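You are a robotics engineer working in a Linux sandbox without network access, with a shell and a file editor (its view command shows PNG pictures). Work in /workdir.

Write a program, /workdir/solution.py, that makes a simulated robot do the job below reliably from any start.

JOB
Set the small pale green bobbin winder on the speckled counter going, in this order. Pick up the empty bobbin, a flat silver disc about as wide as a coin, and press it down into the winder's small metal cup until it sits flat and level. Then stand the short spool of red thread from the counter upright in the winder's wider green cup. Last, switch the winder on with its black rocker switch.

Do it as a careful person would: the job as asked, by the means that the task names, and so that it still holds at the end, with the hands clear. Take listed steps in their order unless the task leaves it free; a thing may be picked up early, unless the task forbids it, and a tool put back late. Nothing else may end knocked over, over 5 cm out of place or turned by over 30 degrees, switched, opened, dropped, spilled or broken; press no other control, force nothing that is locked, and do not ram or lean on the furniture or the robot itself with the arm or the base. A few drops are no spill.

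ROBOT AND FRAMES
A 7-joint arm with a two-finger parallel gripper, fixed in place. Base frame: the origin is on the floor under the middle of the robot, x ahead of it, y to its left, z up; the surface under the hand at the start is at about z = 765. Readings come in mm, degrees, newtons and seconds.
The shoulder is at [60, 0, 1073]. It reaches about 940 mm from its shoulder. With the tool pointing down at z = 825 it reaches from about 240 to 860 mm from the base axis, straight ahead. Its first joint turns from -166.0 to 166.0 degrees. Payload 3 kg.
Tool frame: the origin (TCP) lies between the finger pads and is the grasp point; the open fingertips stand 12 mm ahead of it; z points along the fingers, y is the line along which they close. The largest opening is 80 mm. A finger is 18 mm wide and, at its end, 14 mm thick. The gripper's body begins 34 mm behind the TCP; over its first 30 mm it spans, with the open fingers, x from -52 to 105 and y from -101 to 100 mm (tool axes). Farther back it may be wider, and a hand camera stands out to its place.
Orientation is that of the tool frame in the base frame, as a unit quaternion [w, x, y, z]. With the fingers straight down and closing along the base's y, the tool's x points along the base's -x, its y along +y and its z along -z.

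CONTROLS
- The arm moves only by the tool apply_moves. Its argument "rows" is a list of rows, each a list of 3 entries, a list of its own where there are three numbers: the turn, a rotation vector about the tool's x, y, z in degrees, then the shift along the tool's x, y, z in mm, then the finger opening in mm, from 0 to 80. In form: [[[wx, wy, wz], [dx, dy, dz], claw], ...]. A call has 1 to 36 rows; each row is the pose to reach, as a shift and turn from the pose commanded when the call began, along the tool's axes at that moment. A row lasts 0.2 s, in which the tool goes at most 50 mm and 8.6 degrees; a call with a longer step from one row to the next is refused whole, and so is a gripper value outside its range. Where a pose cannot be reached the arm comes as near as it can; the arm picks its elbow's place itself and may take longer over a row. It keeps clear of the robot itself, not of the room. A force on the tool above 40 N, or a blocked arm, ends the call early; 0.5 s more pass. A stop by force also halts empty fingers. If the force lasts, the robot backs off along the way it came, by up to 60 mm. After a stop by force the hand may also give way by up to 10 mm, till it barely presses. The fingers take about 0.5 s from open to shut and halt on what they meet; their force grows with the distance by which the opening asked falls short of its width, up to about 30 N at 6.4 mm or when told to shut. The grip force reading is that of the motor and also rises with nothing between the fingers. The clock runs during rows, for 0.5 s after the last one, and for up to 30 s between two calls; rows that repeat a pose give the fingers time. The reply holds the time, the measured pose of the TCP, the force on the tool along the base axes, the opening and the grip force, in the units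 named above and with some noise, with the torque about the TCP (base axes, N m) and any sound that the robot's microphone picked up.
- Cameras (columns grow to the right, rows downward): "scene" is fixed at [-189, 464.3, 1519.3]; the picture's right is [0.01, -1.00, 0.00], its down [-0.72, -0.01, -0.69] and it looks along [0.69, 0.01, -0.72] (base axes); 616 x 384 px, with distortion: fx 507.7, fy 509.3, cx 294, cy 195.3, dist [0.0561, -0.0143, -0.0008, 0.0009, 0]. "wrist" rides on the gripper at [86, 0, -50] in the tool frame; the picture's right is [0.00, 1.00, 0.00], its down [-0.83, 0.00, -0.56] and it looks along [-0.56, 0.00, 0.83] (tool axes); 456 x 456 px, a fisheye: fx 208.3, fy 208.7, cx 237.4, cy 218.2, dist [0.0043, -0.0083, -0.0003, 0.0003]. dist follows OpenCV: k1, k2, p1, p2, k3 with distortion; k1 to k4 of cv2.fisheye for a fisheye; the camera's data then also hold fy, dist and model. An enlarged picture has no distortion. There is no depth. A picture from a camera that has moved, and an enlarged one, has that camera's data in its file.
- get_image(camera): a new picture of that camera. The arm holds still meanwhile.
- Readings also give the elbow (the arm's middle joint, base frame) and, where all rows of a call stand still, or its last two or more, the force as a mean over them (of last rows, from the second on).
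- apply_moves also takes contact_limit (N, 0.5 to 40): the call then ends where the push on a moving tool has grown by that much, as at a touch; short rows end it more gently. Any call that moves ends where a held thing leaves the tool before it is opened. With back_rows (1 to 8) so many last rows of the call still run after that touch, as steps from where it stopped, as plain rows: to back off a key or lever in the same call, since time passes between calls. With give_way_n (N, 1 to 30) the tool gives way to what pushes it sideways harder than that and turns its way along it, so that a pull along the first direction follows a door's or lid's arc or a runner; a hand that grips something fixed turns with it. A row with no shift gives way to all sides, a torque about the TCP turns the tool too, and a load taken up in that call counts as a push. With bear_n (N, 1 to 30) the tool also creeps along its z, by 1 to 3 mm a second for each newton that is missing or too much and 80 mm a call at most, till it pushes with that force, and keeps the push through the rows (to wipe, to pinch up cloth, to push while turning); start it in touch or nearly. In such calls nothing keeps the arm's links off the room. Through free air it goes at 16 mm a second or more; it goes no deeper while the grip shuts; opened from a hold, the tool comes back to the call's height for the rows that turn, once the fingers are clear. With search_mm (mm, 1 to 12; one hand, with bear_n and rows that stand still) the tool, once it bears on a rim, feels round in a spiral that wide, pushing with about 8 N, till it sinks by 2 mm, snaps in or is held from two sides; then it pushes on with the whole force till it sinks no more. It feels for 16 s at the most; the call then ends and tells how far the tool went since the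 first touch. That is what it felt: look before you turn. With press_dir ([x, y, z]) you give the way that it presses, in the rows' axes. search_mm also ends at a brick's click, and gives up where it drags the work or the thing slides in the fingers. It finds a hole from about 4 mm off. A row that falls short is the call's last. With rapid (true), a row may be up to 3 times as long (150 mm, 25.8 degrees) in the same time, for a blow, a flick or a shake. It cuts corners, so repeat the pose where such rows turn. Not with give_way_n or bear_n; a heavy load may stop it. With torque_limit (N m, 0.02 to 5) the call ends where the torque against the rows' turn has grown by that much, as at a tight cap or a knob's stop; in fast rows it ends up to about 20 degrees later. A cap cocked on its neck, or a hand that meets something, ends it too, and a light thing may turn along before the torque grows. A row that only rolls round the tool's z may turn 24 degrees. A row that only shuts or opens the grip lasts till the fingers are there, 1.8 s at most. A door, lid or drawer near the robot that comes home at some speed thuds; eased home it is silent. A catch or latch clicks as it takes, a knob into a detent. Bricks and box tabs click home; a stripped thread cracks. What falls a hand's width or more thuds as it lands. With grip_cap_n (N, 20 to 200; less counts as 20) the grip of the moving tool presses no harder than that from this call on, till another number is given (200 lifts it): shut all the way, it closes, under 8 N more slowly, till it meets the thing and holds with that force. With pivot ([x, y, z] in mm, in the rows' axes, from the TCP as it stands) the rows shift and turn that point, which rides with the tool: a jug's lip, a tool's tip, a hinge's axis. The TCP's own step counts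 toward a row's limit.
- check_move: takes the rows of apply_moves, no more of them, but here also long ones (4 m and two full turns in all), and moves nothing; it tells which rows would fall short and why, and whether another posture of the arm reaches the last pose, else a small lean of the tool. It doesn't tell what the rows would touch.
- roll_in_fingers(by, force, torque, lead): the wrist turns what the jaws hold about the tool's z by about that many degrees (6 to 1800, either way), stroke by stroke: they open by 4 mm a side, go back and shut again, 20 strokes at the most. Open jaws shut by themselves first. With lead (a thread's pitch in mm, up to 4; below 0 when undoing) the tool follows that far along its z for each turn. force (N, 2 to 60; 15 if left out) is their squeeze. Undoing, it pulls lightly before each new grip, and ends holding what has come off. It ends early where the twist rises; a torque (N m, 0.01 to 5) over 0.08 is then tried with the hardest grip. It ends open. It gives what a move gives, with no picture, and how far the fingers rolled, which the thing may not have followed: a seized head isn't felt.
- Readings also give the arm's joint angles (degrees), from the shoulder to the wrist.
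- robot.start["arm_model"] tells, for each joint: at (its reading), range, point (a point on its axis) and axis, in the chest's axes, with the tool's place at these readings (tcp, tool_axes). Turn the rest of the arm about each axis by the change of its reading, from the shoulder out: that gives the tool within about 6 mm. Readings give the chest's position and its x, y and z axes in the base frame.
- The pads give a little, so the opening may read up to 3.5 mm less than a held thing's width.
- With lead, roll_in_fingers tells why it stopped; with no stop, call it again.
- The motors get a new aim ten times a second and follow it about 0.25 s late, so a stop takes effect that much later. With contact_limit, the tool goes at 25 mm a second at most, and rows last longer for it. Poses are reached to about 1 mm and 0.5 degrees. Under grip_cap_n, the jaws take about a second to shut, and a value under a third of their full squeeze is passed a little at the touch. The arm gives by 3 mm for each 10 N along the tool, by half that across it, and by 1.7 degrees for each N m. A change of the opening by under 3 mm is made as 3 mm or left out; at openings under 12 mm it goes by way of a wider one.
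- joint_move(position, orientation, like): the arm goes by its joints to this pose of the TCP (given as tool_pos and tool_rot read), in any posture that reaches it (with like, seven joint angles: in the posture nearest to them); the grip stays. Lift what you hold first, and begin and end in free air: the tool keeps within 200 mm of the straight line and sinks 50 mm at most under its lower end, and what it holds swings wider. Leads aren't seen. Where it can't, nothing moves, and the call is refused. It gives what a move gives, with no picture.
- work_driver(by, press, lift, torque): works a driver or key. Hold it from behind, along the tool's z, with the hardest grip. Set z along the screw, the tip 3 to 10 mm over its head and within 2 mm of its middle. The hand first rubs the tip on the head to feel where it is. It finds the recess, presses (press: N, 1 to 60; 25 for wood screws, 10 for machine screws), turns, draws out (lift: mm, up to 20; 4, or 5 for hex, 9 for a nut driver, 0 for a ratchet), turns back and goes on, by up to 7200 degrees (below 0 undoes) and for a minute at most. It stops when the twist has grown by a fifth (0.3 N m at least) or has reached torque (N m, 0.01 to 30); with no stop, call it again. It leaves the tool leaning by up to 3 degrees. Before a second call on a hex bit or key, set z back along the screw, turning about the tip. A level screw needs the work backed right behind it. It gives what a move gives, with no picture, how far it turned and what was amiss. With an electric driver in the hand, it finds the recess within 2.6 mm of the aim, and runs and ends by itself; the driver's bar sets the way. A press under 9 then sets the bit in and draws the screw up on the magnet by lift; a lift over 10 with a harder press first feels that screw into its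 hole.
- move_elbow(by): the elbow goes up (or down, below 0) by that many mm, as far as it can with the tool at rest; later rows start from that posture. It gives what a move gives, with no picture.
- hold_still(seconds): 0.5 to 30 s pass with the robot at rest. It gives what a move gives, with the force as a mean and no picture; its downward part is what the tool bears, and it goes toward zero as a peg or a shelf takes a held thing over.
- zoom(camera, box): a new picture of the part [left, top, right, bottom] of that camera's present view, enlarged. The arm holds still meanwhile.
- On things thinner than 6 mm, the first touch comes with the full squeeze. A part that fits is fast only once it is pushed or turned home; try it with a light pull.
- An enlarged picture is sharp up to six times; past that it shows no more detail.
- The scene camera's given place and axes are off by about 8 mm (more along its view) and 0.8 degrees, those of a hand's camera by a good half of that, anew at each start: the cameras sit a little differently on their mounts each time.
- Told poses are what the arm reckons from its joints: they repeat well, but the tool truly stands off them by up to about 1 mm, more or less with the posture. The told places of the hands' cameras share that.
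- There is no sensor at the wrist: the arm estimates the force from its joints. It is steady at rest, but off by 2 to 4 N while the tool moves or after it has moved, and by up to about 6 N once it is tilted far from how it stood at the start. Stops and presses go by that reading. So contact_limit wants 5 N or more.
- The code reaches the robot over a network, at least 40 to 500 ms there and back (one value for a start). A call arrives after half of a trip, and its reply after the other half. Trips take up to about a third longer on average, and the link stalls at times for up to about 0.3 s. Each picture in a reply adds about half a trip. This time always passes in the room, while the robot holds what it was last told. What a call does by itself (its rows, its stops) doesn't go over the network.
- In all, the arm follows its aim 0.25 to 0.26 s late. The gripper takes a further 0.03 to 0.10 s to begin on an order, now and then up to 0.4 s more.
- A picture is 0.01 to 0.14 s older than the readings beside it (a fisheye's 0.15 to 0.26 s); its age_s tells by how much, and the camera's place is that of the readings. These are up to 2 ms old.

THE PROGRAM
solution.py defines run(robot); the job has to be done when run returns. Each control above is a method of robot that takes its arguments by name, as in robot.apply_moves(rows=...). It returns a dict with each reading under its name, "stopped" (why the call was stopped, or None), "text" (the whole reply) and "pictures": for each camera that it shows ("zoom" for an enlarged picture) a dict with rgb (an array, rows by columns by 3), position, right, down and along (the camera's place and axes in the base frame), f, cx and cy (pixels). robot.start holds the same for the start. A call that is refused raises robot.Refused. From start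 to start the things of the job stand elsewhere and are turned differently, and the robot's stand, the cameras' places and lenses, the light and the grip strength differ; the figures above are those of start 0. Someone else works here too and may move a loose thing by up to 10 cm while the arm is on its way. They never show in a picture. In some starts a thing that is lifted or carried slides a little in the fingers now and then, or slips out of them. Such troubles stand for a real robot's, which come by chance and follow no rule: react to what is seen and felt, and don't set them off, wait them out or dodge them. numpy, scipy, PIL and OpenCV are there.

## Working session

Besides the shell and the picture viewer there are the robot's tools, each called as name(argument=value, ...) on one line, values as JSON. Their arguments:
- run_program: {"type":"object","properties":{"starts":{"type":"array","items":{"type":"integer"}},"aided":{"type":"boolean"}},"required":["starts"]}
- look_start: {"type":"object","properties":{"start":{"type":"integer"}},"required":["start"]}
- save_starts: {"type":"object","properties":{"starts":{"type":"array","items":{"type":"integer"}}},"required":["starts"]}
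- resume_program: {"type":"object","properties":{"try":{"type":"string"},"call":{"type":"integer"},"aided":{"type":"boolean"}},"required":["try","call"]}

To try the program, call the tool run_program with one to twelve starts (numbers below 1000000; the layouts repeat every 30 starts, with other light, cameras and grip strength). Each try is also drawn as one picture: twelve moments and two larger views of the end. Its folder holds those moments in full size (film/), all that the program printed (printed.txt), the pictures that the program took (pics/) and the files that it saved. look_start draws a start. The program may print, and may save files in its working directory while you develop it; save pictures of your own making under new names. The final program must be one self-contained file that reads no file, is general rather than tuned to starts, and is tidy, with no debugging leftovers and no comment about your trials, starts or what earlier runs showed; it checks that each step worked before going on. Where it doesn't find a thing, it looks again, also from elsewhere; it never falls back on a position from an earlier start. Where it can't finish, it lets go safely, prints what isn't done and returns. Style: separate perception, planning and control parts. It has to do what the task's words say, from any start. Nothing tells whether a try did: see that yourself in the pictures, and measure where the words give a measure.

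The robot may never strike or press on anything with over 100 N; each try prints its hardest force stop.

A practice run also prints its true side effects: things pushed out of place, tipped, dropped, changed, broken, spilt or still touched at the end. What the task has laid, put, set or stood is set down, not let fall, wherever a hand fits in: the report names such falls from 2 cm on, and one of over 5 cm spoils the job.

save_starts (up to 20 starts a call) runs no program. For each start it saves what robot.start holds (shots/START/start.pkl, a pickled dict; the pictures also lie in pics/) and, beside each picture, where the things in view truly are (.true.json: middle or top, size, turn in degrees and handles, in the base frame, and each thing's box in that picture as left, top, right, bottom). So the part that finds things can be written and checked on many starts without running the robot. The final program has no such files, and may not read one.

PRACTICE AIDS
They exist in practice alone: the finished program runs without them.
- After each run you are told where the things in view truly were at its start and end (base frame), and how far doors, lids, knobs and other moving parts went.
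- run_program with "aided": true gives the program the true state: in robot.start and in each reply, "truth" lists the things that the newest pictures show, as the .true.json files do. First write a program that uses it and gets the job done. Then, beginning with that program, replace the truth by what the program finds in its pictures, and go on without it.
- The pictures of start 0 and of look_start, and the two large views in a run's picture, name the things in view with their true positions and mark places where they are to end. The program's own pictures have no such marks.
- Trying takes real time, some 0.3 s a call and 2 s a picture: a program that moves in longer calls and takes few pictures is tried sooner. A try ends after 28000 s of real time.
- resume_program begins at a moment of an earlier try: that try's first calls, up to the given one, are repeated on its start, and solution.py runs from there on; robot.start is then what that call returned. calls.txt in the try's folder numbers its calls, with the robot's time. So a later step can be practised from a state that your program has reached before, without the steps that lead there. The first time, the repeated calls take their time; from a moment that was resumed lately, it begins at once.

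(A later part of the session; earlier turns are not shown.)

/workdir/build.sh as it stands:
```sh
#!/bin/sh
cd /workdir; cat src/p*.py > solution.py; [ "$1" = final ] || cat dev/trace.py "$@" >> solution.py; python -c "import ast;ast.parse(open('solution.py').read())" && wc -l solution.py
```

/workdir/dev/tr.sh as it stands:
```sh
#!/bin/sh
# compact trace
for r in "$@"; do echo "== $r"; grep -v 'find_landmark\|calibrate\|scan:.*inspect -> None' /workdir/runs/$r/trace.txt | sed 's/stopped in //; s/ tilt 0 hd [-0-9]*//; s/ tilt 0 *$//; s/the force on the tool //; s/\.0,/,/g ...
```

run_program(starts=[81,51,40,43,49,33], aided=true)

```text
start 81: the program ran to its end; ended at 390 s after 307 calls; force stops 0; side effects: none; picture: runs/049_start81/film.png
truly, at the start (base frame, mm): empty bobbin middle [346.0, 544.0, 771.0], turned 164.0 degrees; bobbin winder bobbin seat top [448.0, 705.0, 811.0], turned -45.0 degrees; thread spool middle [165.0, 448.0, 786.0], turned 144.0 degrees; bobbin winder spool holder top [400.0, 760.0, 808.0], turned -45.0 degrees; bobbin winder power switch middle [400.0, 711.0, 813.0], turned to -7.0 degrees (shut -7.0, open 7.0)
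truly, at the end (base frame, mm): empty bobbin middle [449.0, 706.0, 817.0], turned -154.0 degrees; bobbin winder bobbin seat top [449.0, 705.0, 811.0], turned -155.0 degrees; thread spool middle [399.0, 760.0, 829.0], turned -167.0 degrees; bobbin winder spool holder top [400.0, 760.0, 808.0], turned -44.0 degrees; bobbin winder power switch middle [401.0, 710.0, 813.0], turned to 7.0 degrees (shut -7.0, open 7.0); thread spool middle [290.0, 502.0, 786.0], turned 45.0 degrees; sewing machine handwheel middle [236.0, 768.0, 985.0], turned to 0.0 degrees (shut 0.0, open 360.0); sewing machine power switch middle [230.0, 774.0, 805.0], turned to -7.0 degrees (shut -7.0, open 7.0); bobbin winder spindle cup middle [449.0, 705.0, 811.0], turned to 3489.0 degrees (shut 0.0, open 360.0); bobbin winder middle [418.0, 728.0, 794.0], turned -44.0 degrees; laminator reverse button middle [527.0, 534.0, 858.0], slid to -0.0 (shut 0.0, open 3.0); thread spool middle [156.0, 863.0, 1071.0], turned 45.0 degrees; card in a laminating pouch middle [495.0, 311.0, 795.0], turned -45.0 degrees; sewing machine middle [94.0, 928.0, 915.0], turned -45.0 degrees; laminator middle [615.0, 431.0, 810.0], turned -45.0 degrees; bobbin winder cord middle [567.0, 832.0, 796.0]
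truly, parts that move: bobbin winder power switch turns from -7 (shut) to 7 (open) degrees: -7 at the start, -7 to 7 on the way, 7 at the end; sewing machine handwheel turns from 0 (shut) to 360 (open) degrees: 0 at the start, 0 to 0 on the way, 0 at the end; sewing machine stitch dial turns from 0 (shut) to 70 (open) degrees: 0 at the start, 0 to 0 on the way, 0 at the end; laminator reverse button slides from 0 (shut) to 3 (open) mm: -0 at the start, -0 to -0 on the way, -0 at the end; sewing machine power switch turns from -7 (shut) to 7 (open) degrees: -7 at the start, -7 to -7 on the way, -7 at the end; bobbin winder spindle cup turns from 0 (shut) to 360 (open) degrees: 0 at the start, -1.4 to 3489 on the way, 3489 at the end
Done: the bobbin and the spool are in their cups and the winder runs.

start 51: the program ran to its end; ended at 169 s after 124 calls; force stops 0; side effects: none; picture: runs/049_start51/film.png
truly, at the start (base frame, mm): empty bobbin middle [346.0, 544.0, 771.0], turned 164.0 degrees; bobbin winder bobbin seat top [448.0, 705.0, 811.0], turned -45.0 degrees; thread spool middle [165.0, 448.0, 786.0], turned 143.0 degrees; bobbin winder spool holder top [400.0, 760.0, 808.0], turned -45.0 degrees; bobbin winder power switch middle [400.0, 711.0, 813.0], turned to -7.0 degrees (shut -7.0, open 7.0); card in a laminating pouch middle [495.0, 311.0, 795.0], turned -45.0 degrees; laminator middle [615.0, 431.0, 810.0], turned -45.0 degrees; laminator reverse button middle [527.0, 534.0, 858.0], slid to -0.0 (shut 0.0, open 3.0)
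truly, at the end (base frame, mm): empty bobbin middle [447.0, 704.0, 817.0], turned -70.0 degrees; bobbin winder bobbin seat top [449.0, 704.0, 811.0], turned 25.0 degrees; thread spool middle [400.0, 759.0, 829.0], turned -168.0 degrees; bobbin winder spool holder top [401.0, 759.0, 808.0], turned -45.0 degrees; bobbin winder power switch middle [401.0, 709.0, 813.0], turned to 7.0 degrees (shut -7.0, open 7.0); thread spool middle [290.0, 502.0, 786.0], turned 45.0 degrees; sewing machine handwheel middle [236.0, 768.0, 985.0], turned to 0.0 degrees (shut 0.0, open 360.0); sewing machine power switch middle [230.0, 774.0, 805.0], turned to -7.0 degrees (shut -7.0, open 7.0); bobbin winder spindle cup middle [449.0, 704.0, 811.0], turned to 3309.5 degrees (shut 0.0, open 360.0); bobbin winder middle [418.0, 727.0, 794.0], turned -45.0 degrees; sewing machine stitch dial middle [131.0, 774.0, 915.0], turned to 0.0 degrees (shut 0.0, open 70.0); laminator reverse button middle [527.0, 534.0, 858.0], slid to -0.0 (shut 0.0, open 3.0); thread spool middle [156.0, 863.0, 1071.0], turned 45.0 degrees; card in a laminating pouch middle [495.0, 311.0, 795.0], turned -45.0 degrees; sewing machine middle [94.0, 928.0, 915.0], turned -45.0 degrees; laminator middle [615.0, 431.0, 810.0], turned -45.0 degrees
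truly, parts that move: bobbin winder power switch turns from -7 (shut) to 7 (open) degrees: -7 at the start, -7 to 7 on the way, 7 at the end; laminator reverse button slides from 0 (shut) to 3 (open) mm: -0 at the start, -0 to -0 on the way, -0 at the end; sewing machine handwheel turns from 0 (shut) to 360 (open) degrees: 0 at the start, 0 to 0 on the way, 0 at the end; sewing machine stitch dial turns from 0 (shut) to 70 (open) degrees: 0 at the start, 0 to 0 on the way, 0 at the end; bobbin winder spindle cup turns from 0 (shut) to 360 (open) degrees: 0 at the start, 0 to 3309.5 on the way, 3309.5 at the end; sewing machine power switch turns from -7 (shut) to 7 (open) degrees: -7 at the start, -7 to -7 on the way, -7 at the end
Done: the bobbin and the spool are in their cups and the winder runs.

start 40: the program ran to its end; ended at 278 s after 264 calls; force stops 0; side effects: none; picture: runs/049_start40/film.png
truly, at the start (base frame, mm): empty bobbin middle [28.0, 541.0, 771.0], turned 87.0 degrees; bobbin winder bobbin seat top [483.0, 670.0, 811.0], turned -45.0 degrees; thread spool middle [370.0, 254.0, 786.0], turned -105.0 degrees; bobbin winder spool holder top [435.0, 725.0, 808.0], turned -45.0 degrees; bobbin winder power switch middle [435.0, 675.0, 813.0], turned to -7.0 degrees (shut -7.0, open 7.0); card in a laminating pouch middle [530.0, 276.0, 795.0], turned -45.0 degrees; laminator reverse button middle [562.0, 498.0, 858.0], slid to -0.0 (shut 0.0, open 3.0); laminator middle [651.0, 396.0, 810.0], turned -45.0 degrees
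truly, at the end (base frame, mm): empty bobbin middle [483.0, 669.0, 817.0], turned -20.0 degrees; bobbin winder bobbin seat top [483.0, 670.0, 811.0], turned 153.0 degrees; thread spool middle [435.0, 724.0, 829.0], turned 14.0 degrees; bobbin winder spool holder top [435.0, 725.0, 808.0], turned -45.0 degrees; bobbin winder power switch middle [435.0, 675.0, 813.0], turned to 7.0 degrees (shut -7.0, open 7.0); thread spool middle [325.0, 467.0, 786.0], turned 45.0 degrees; sewing machine handwheel middle [271.0, 733.0, 985.0], turned to 0.0 degrees (shut 0.0, open 360.0); sewing machine power switch middle [265.0, 739.0, 805.0], turned to -7.0 degrees (shut -7.0, open 7.0); bobbin winder spindle cup middle [483.0, 670.0, 811.0], turned to 3077.7 degrees (shut 0.0, open 360.0); bobbin winder middle [453.0, 693.0, 794.0], turned -45.0 degrees; sewing machine stitch dial middle [167.0, 739.0, 915.0], turned to 0.0 degrees (shut 0.0, open 70.0); laminator reverse button middle [562.0, 498.0, 858.0], slid to -0.0 (shut 0.0, open 3.0); thread spool middle [191.0, 827.0, 1071.0], turned 45.0 degrees; card in a laminating pouch middle [530.0, 276.0, 795.0], turned -45.0 degrees; sewing machine middle [129.0, 893.0, 915.0], turned -45.0 degrees; laminator middle [651.0, 396.0, 810.0], turned -45.0 degrees
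truly, parts that move: bobbin winder power switch turns from -7 (shut) to 7 (open) degrees: -7 at the start, -7 to 7 on the way, 7 at the end; laminator reverse button slides from 0 (shut) to 3 (open) mm: -0 at the start, -0 to -0 on the way, -0 at the end; sewing machine handwheel turns from 0 (shut) to 360 (open) degrees: 0 at the start, 0 to 0 on the way, 0 at the end; sewing machine stitch dial turns from 0 (shut) to 70 (open) degrees: 0 at the start, 0 to 0 on the way, 0 at the end; sewing machine power switch turns from -7 (shut) to 7 (open) degrees: -7 at the start, -7 to -7 on the way, -7 at the end; bobbin winder spindle cup turns from 0 (shut) to 360 (open) degrees: 0 at the start, 0 to 3077.7 on the way, 3077.7 at the end
Done: the bobbin and the spool are in their cups and the winder runs.

start 43: the program ran to its end; ended at 142 s after 111 calls; force stops 1, the hardest at 40 N; side effects: none; picture: runs/049_start43/film.png
truly, at the start (base frame, mm): empty bobbin middle [45.0, 608.0, 771.0], turned 79.0 degrees; bobbin winder bobbin seat top [483.0, 670.0, 811.0], turned -45.0 degrees; thread spool middle [93.0, 544.0, 786.0], turned -37.0 degrees; bobbin winder spool holder top [435.0, 725.0, 808.0], turned -45.0 degrees; bobbin winder power switch middle [435.0, 675.0, 813.0], turned to -7.0 degrees (shut -7.0, open 7.0); leather bookmark middle [-71.0, 735.0, 766.0], turned -45.0 degrees; sewing machine stitch dial middle [167.0, 739.0, 915.0], turned to 0.0 degrees (shut 0.0, open 70.0); leather bookmark middle [-109.0, 774.0, 766.0], turned -45.0 degrees
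truly, at the end (base frame, mm): empty bobbin middle [484.0, 670.0, 817.0], turned 115.0 degrees; bobbin winder bobbin seat top [483.0, 670.0, 811.0], turned -107.0 degrees; thread spool middle [435.0, 726.0, 829.0], turned -5.0 degrees; bobbin winder spool holder top [435.0, 725.0, 808.0], turned -45.0 degrees; bobbin winder power switch middle [435.0, 675.0, 813.0], turned to 7.0 degrees (shut -7.0, open 7.0); thread spool middle [325.0, 467.0, 786.0], turned 45.0 degrees; sewing machine handwheel middle [271.0, 733.0, 985.0], turned to 0.0 degrees (shut 0.0, open 360.0); sewing machine power switch middle [265.0, 739.0, 805.0], turned to -7.0 degrees (shut -7.0, open 7.0); bobbin winder spindle cup middle [483.0, 670.0, 811.0], turned to 2818.1 degrees (shut 0.0, open 360.0); bobbin winder middle [453.0, 693.0, 794.0], turned -45.0 degrees; laminator reverse button middle [562.0, 498.0, 858.0], slid to -0.0 (shut 0.0, open 3.0); thread spool middle [191.0, 827.0, 1071.0], turned 45.0 degrees; card in a laminating pouch middle [530.0, 276.0, 795.0], turned -45.0 degrees; sewing machine middle [129.0, 893.0, 915.0], turned -45.0 degrees; laminator middle [651.0, 396.0, 810.0], turned -45.0 degrees; bobbin winder cord middle [602.0, 796.0, 796.0]
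truly, parts that move: bobbin winder power switch turns from -7 (shut) to 7 (open) degrees: -7 at the start, -7 to 7 on the way, 7 at the end; sewing machine stitch dial turns from 0 (shut) to 70 (open) degrees: 0 at the start, 0 to 0 on the way, 0 at the end; sewing machine handwheel turns from 0 (shut) to 360 (open) degrees: 0 at the start, 0 to 0 on the way, 0 at the end; laminator reverse button slides from 0 (shut) to 3 (open) mm: -0 at the start, -0 to -0 on the way, -0 at the end; sewing machine power switch turns from -7 (shut) to 7 (open) degrees: -7 at the start, -7 to -7 on the way, -7 at the end; bobbin winder spindle cup turns from 0 (shut) to 360 (open) degrees: 0 at the start, 0 to 2818.1 on the way, 2818.1 at the end; sewing machine bobbin door turns from 0 (shut) to 92 (open) degrees: 0 at the start, 0 to 0 on the way, 0 at the end; sewing machine start button slides from 0 (shut) to 3 (open) mm: -0 at the start, -0 to -0 on the way, -0 at the end
Done: the bobbin and the spool are in their cups and the winder runs.

start 49: the program ran to its end; ended at 331 s after 226 calls; force stops 0; side effects: none; picture: runs/049_start49/film.png
truly, at the start (base frame, mm): empty bobbin middle [279.0, 603.0, 771.0], turned -166.0 degrees; bobbin winder bobbin seat top [483.0, 670.0, 811.0], turned -45.0 degrees; thread spool middle [387.0, 479.0, 786.0], turned -11.0 degrees; bobbin winder spool holder top [435.0, 725.0, 808.0], turned -45.0 degrees; bobbin winder power switch middle [435.0, 675.0, 813.0], turned to -7.0 degrees (shut -7.0, open 7.0); sewing machine handwheel middle [271.0, 733.0, 985.0], turned to 0.0 degrees (shut 0.0, open 360.0); sewing machine stitch dial middle [166.0, 739.0, 915.0], turned to 0.0 degrees (shut 0.0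, open 70.0); thread spool middle [191.0, 827.0, 1071.0], turned 45.0 degrees; thread spool middle [325.0, 467.0, 786.0], turned 45.0 degrees; laminator reverse button middle [562.0, 499.0, 858.0], slid to -0.0 (shut 0.0, open 3.0); sewing machine power switch middle [265.0, 739.0, 805.0], turned to -7.0 degrees (shut -7.0, open 7.0); bobbin winder spindle cup middle [483.0, 670.0, 811.0], turned to 0.0 degrees (shut 0.0, open 360.0); bobbin winder middle [453.0, 693.0, 794.0], turned -45.0 degrees
truly, at the end (base frame, mm): empty bobbin middle [485.0, 669.0, 817.0], turned -158.0 degrees; bobbin winder bobbin seat top [483.0, 670.0, 811.0], turned -129.0 degrees; thread spool middle [435.0, 724.0, 829.0], turned 41.0 degrees; bobbin winder spool holder top [435.0, 725.0, 808.0], turned -45.0 degrees; bobbin winder power switch middle [435.0, 675.0, 813.0], turned to 7.0 degrees (shut -7.0, open 7.0); thread spool middle [325.0, 467.0, 786.0], turned 45.0 degrees; sewing machine handwheel middle [271.0, 733.0, 985.0], turned to 0.0 degrees (shut 0.0, open 360.0); sewing machine power switch middle [265.0, 739.0, 805.0], turned to -7.0 degrees (shut -7.0, open 7.0); bobbin winder spindle cup middle [483.0, 670.0, 811.0], turned to 4236.0 degrees (shut 0.0, open 360.0); bobbin winder middle [453.0, 693.0, 794.0], turned -45.0 degrees; sewing machine stitch dial middle [166.0, 739.0, 915.0], turned to 0.0 degrees (shut 0.0, open 70.0); laminator reverse button middle [562.0, 499.0, 858.0], slid to -0.0 (shut 0.0, open 3.0); thread spool middle [191.0, 827.0, 1071.0], turned 45.0 degrees; card in a laminating pouch middle [530.0, 276.0, 795.0], turned -45.0 degrees; sewing machine middle [129.0, 893.0, 915.0], turned -45.0 degrees; laminator middle [651.0, 396.0, 810.0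], turned -45.0 degrees
truly, parts that move: bobbin winder power switch turns from -7 (shut) to 7 (open) degrees: -7 at the start, -7 to 7 on the way, 7 at the end; sewing machine handwheel turns from 0 (shut) to 360 (open) degrees: 0 at the start, 0 to 0 on the way, 0 at the end; sewing machine stitch dial turns from 0 (shut) to 70 (open) degrees: 0 at the start, 0 to 0 on the way, 0 at the end; laminator reverse button slides from 0 (shut) to 3 (open) mm: -0 at the start, -0 to -0 on the way, -0 at the end; sewing machine power switch turns from -7 (shut) to 7 (open) degrees: -7 at the start, -7 to -7 on the way, -7 at the end; bobbin winder spindle cup turns from 0 (shut) to 360 (open) degrees: 0 at the start, 0 to 4236 on the way, 4236 at the end
Done: the bobbin and the spool are in their cups and the winder runs.

start 33: the program ran to its end; ended at 312 s after 312 calls; force stops 0; side effects: bobbin was not pressed home; picture: runs/049_start33/film.png
truly, at the start (base frame, mm): empty bobbin middle [306.0, 334.0, 771.0], turned -29.0 degrees; bobbin winder bobbin seat top [715.0, 182.0, 811.0], turned -90.0 degrees; thread spool middle [372.0, 378.0, 786.0], turned 99.0 degrees; bobbin winder spool holder top [720.0, 255.0, 808.0], turned -90.0 degrees; bobbin winder power switch middle [685.0, 220.0, 813.0], turned to -7.0 degrees (shut -7.0, open 7.0); sewing machine handwheel middle [610.0, 376.0, 985.0], turned to 0.0 degrees (shut 0.0, open 360.0); sewing machine stitch dial middle [540.0, 455.0, 915.0], turned to 0.0 degrees (shut 0.0, open 70.0); thread spool middle [620.0, 500.0, 1071.0], turned 0.0 degrees; thread spool middle [460.0, 150.0, 786.0], turned 0.0 degrees; sewing machine power switch middle [610.0, 385.0, 805.0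], turned to -7.0 degrees (shut -7.0, open 7.0); sewing machine middle [623.0, 590.0, 915.0], turned -90.0 degrees
truly, at the end (base frame, mm): 
truly, parts that move: bobbin winder power switch turns from -7 (shut) to 7 (open) degrees: -7 at the start, -7 to -7 on the way, -7 at the end; sewing machine handwheel turns from 0 (shut) to 360 (open) degrees: 0 at the start, 0 to 0 on the way, 0 at the end; sewing machine stitch dial turns from 0 (shut) to 70 (open) degrees: 0 at the start, 0 to 0 on the way, 0 at the end; sewing machine power switch turns from -7 (shut) to 7 (open) degrees: -7 at the start, -7 to -7 on the way, -7 at the end; laminator reverse button slides from 0 (shut) to 3 (open) mm: -0 at the start, -0 to -0 on the way, -0 at the end; bobbin winder spindle cup turns from 0 (shut) to 360 (open) degrees: 0 at the start, 0 to 0 on the way, -0 at the end; sewing machine bobbin door turns from 0 (shut) to 92 (open) degrees: 0 at the start, 0 to 0 on the way, 0 at the end
Stopped because the bobbin is nowhere in sight where the hand can take it. Not done: seat the bobbin in the metal cup; stand the red spool in the green cup; switch the winder on.
```

```bash
cd /workdir && sh dev/tr.sh 049_start33 | cut -c1-190; sh dev/tr.sh 049_start81 | cut -c1-170 | sed -n 14,60p
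```

```text
== 049_start33
 1.0 #3 survey.rough_winder -> frame [-10.4, 13.8, 0] 2.5 
 19.0 #16 survey.exact_winder -> frame [0.7, 0.4, 0] 0.2 
 19.0 SCENARIO edge_cup
 21.5 #18 look_into_cup:bobbin.inspect -> None 
 24.1 #29 scan:bobbin.inspect -> bobbin [-112.9, -403.9, 5.9] TRUE [-114, -404, 6]
 24.1 #29 .scan -> bobbin [-112.9, -403.9, 5.9] TRUE [-114, -404, 6]
 24.1 grasp -> plan [-111.2, -401, 20] cost 9 yaw 420 pitch 45 top 270
 30.0 #32 pick_up.inspect -> bobbin [-114.1, -403.1, 5.9] TRUE [-114, -404, 6]
 35.9 #36 .load -> load[-12.9, -0.6, 7.2] lean 1.3 at [-114.3, -403.4, 25.5] TRUE [-114, -404, 25]
 42.9 #37 stop: row 25: the held thing left the tool; the commanded [43.1, -18.7, 80.8] w 0.0 []
 45.2 #39 stop: row 3: changed by as much as [45.8, -8, 64.2] w 0.0 []
 45.2 #39 touch dz 2.3 xy err [-0.4 -0.2] joints [ -5. 38. 18. 119. -10. -4. -13.]
 45.2 PUT
 48.0 #42 let_go.inspect -> None 
 48.0 #50 let_go.scan -> None 
 55.7 #52 look_into_cup:bobbin.inspect -> None 
 58.7 #65 load:bobbin.scan -> None 
 70.0 #80 load:bobbin.scan -> None 
 77.6 #99 load:bobbin.scan -> None 
 85.9 #120 load:bobbin.scan -> None 
 95.6 #141 load:bobbin.scan -> None (3s)
 95.6 #141 load:bobbin.take_hints -> ([119.2, -219, 8.3], [-3.2, 79.8, 9.3], [-0.5, 117, 13.3], [-158.7, -195.2, 8.5], [203.2, 5.7, 9.4]) (12s)
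124.9 joint n4 (bobbin [125.4, -217.3, 10.5] tilt 85 hd 165 TRUE [-64, 184, 10] tilt 6, 0.06)
124.9 #149 load:bobbin.examine -> None 
141.0 joint n4 (bobbin [-12.2, 78.8, 11.7] tilt 68 hd 262 TRUE [-64, 184, 10] tilt 6, 0.20)
141.0 #158 load:bobbin.examine -> None 
158.1 joint n4 (bobbin [6.7, 130.7, 11.9] tilt 51 hd 251 TRUE [-64, 184, 10] tilt 6, 0.27)
158.1 #167 load:bobbin.examine -> None (3s)
162.6 joint n1 (bobbin [-171.4, -195.2, 9.1] tilt 21 hd 138 TRUE [-64, 184, 10] tilt 6, 0.13)
162.6 #169 load:bobbin.examine -> None 
168.3 joint n1 (bobbin [214, 9.8, 11.7] tilt 51 hd 48 TRUE [-64, 184, 10] tilt 6, 0.13)
168.3 #173 load:bobbin.examine -> None 
180.7 joint n4 (bobbin [40.7, 7.1, 52.5] tilt 4 hd 92 TRUE [-64, 184, 10] tilt 6, 0.53)
180.7 #181 load:bobbin.examine -> None 
189.1 #184 look_into_cup:bobbin.inspect -> None 
191.7 #196 load:bobbin.scan -> None 
202.5 #211 load:bobbin.scan -> None 
209.7 #232 load:bobbin.scan -> None (3s)
218.4 #253 load:bobbin.scan -> None 
228.1 #274 load:bobbin.scan -> None 
228.1 #274 load:bobbin.take_hints -> ([120.1, -215.2, 9.9], [-1.5, 80.1, 10.7], [-260.7, -239.7, 10.4], [181.3, -146.4, 10.4], [-157.9, -189.5, 10.4]) (11s)
255.9 joint n4 (bobbin [122.8, -216.1, 8.6] tilt 17 hd 227 TRUE [-64, 184, 10] tilt 6, 0.07)
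255.9 #282 load:bobbin.examine -> None 
271.7 joint n4 (bobbin [11.7, 66.4, 11.4] tilt 46 hd -22 TRUE [-64, 184, 10] tilt 6, 0.23)
271.7 #291 load:bobbin.examine -> None 
271.7 #291 load:bobbin.examine -> None 
287.5 joint n4 (bobbin [188.7, -135.5, 11.8] tilt 69 hd -20 TRUE [-64, 184, 10] tilt 6, 0.16)
287.5 #300 load:bobbin.examine -> None 
291.8 joint n1 (bobbin [-156.2, -200.9, 11.2] tilt 73 hd 151 TRUE [-64, 184, 10] tilt 6, 0.14)
291.8 #302 load:bobbin.examine -> None 
304.2 joint n4 (bobbin [39.9, 5.3, 50.1] tilt 2 hd 87 TRUE [-64, 184, 10] tilt 6, 0.55)
304.2 #310 load:bobbin.examine -> None 
 53.6 #43 let_go.inspect -> None 
 53.6 #51 let_go.scan -> None 
 62.6 #53 look_into_cup:bobbin.inspect -> None 
 65.4 #65 load:bobbin.scan -> None 
 77.0 #80 load:bobbin.scan -> None 
 86.6 #101 load:bobbin.scan -> None (3s)
 98.3 #122 load:bobbin.scan -> None (3s)
111.5 #143 load:bobbin.scan -> None (3s)
111.5 #143 load:bobbin.take_hints -> ([-9.2, 54.7, 11.2], [169.6, -219.8, 10.6], [-161.1, -197.9, 10.5], [-81.7, -155.7, 9.2], [-44.9, -2.8, 53.9]) (12s)
111.5 #143 load:bobbin.examine -> None (8s)
153.3 joint n4 (bobbin [175, -222.6, 11.2] tilt 88 hd 77 TRUE [38.7, 4.3, 56] tilt 90, 0.06)
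153.3 #151 load:bobbin.examine -> None 
159.4 joint n1 (bobbin [-159.4, -187.2, 11.5] tilt 47 hd -26 TRUE [38.7, 4.3, 56] tilt 90, 0.16)
159.4 #153 load:bobbin.examine -> None 
174.3 joint n4 (bobbin [-79.6, -164, 9.5] tilt 90 hd -8 TRUE [38.7, 4.3, 56] tilt 90, 0.07)
174.3 #161 load:bobbin.examine -> None (3s)
196.8 #170 load:bobbin.examine -> None (5s)
214.5 joint n4 (bobbin [37, 4.4, 56.6] tilt 89 hd -68 TRUE [38.7, 4.3, 56] tilt 90, 0.92)
214.5 #179 load:bobbin.examine -> bobbin [37, 4.4, 56.6] tilt 89 hd -68 TRUE [38.7, 4.3, 56] tilt 90 (5s)
214.5 grasp -> plan [37, 4.4, 62.7] cost 51 yaw 292 pitch -10 top 135
214.5 #179 pick_up.elbow_swing -> None 
224.9 #184 set_down.set_down -> plan [23.3, -156.1, 18.1] cost 51 yaw 280 pitch 30 top 83 
227.8 #186 set_down.load -> load[1.5, 0.5, 9.5] lean -54.3 at [26, -161.3, 30.2] TRUE [28.1, -161.9, 31] tilt 50 
232.8 #188 stop: row 13: changed by as much as [25.8, -155, 18] w 18.4 []
232.8 #188 touch dz -1.1 xy err [ 2.5 -1. ] joints [ 49. 64. 26. 63. -18. 86. 18.]
235.8 #191 let_go.inspect -> bobbin [26, -156, 5.9] TRUE [26.7, -156.2, 6]
235.8 grasp -> plan [26.5, -154.6, 19.6] cost 0 yaw 430 pitch 20 top 76
241.3 #194 pick_up.inspect -> bobbin [25.2, -157.1, 5.9] TRUE [26.7, -156.2, 6]
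247.6 #198 insert.load -> load[-7, -1, 12.5] lean -0.0 at [26, -157.2, 25.3] TRUE [28.8, -156.9, 26]
247.6 #198 insert.insertion -> plan [36.1, 6.2, 66] cost 1 yaw 450 pitch 20 top 86 
250.4 #199 stop: row 7: the held thing left the tool; the commanded [38.4, -56.4, 86.7] w 0.0 []
250.4 #199 load:bobbin.insert -> False 
253.2 #202 let_go.inspect -> None 
253.2 #210 let_go.scan -> None 
258.2 #212 look_into_cup:bobbin.inspect -> None 
268.6 joint n3 (bobbin [46.3, -57.3, 6.7] TRUE [47.9, -57.2, 6] tilt 180, 1.18)
268.6 #220 load:bobbin.examine -> bobbin [46.3, -57.3, 6.7] TRUE [47.9, -57.2, 6] tilt 180 
268.6 grasp -> plan [46.1, -56.5, 19.4] cost 58 yaw 460 pitch 10 top 100
268.6 #220 pick_up.elbow_swing -> None 
280.5 #224 stop: row 3: changed by as much as [46.3, -56.3, 54.8] w 43.0 []
283.3 #227 let_go.inspect -> None 
283.3 #235 let_go.scan -> None 
288.3 #237 look_into_cup:bobbin.inspect -> None 
298.7 joint n3 (bobbin [46.1, -57.2, 6] tilt 1 hd -127 TRUE [47.9, -57.2, 6] tilt 180, 1.19)
298.7 #245 load:bobbin.examine -> bobbin [46.1, -57.2, 6] tilt 1 hd -127 TRUE [47.9, -57.2, 6] tilt 180 
298.7 grasp -> plan [46.1, -57.2, 17.1] cost 72 yaw 280 pitch 0 top 100
298.7 #245 pick_up.elbow_swing -> None 
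```

View /workdir/runs/049_start33/film.png

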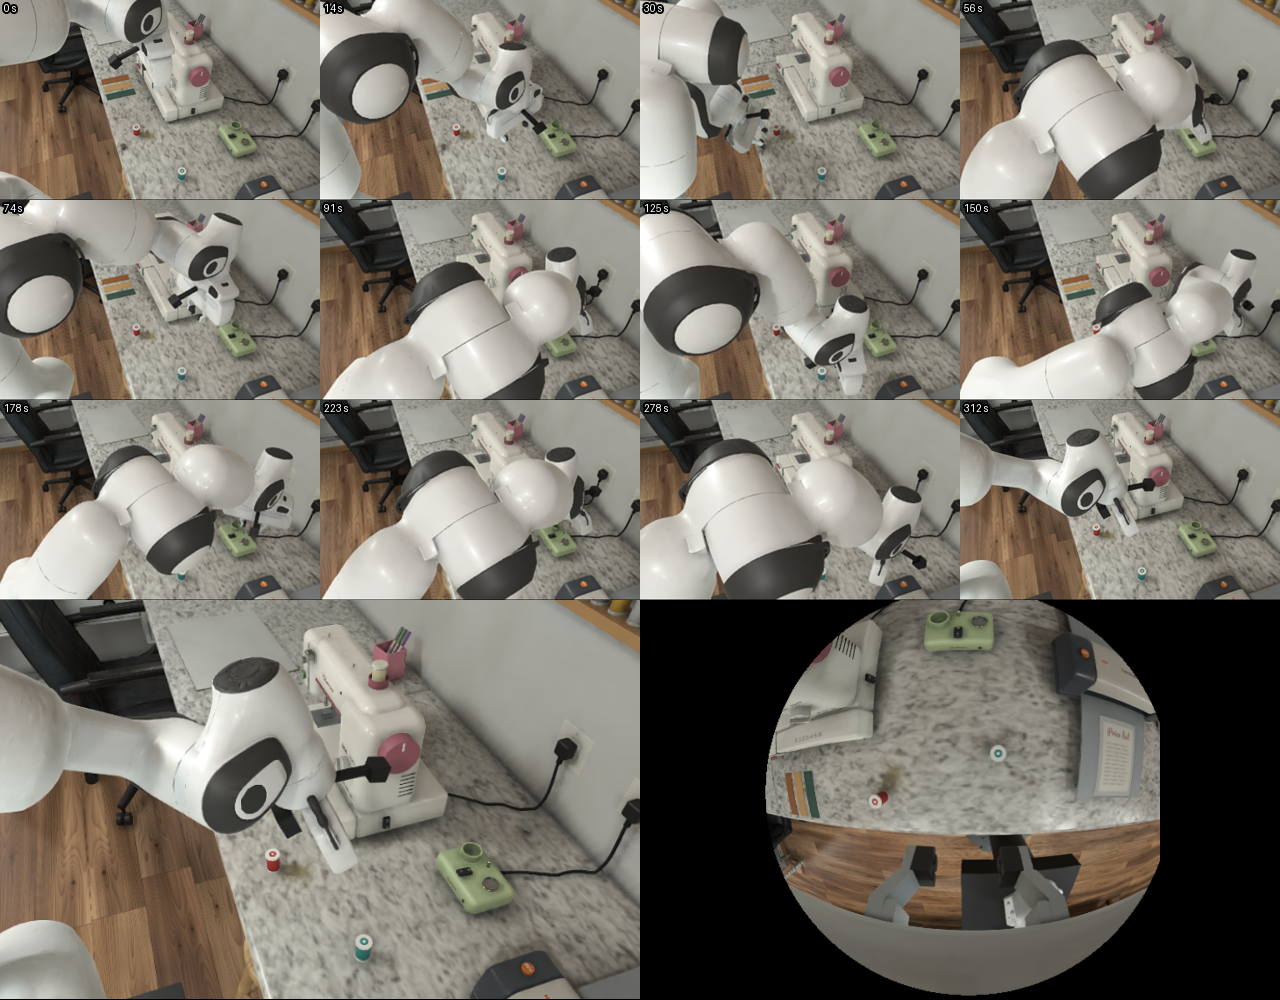

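```bash
cd /workdir && ./build.sh final && awk 'length>120' solution.py | wc -l; python -m pyflakes solution.py 2>&1 | head; grep -n "open(\|pickle\|truth\|TODO\|debug" solution.py; cp solution.py old/final_v3.py; rm -rf old/src_v3; cp -r src old/src_v3
```

```text
1827 solution.py
0
python3.13: No module named pyflakes
```

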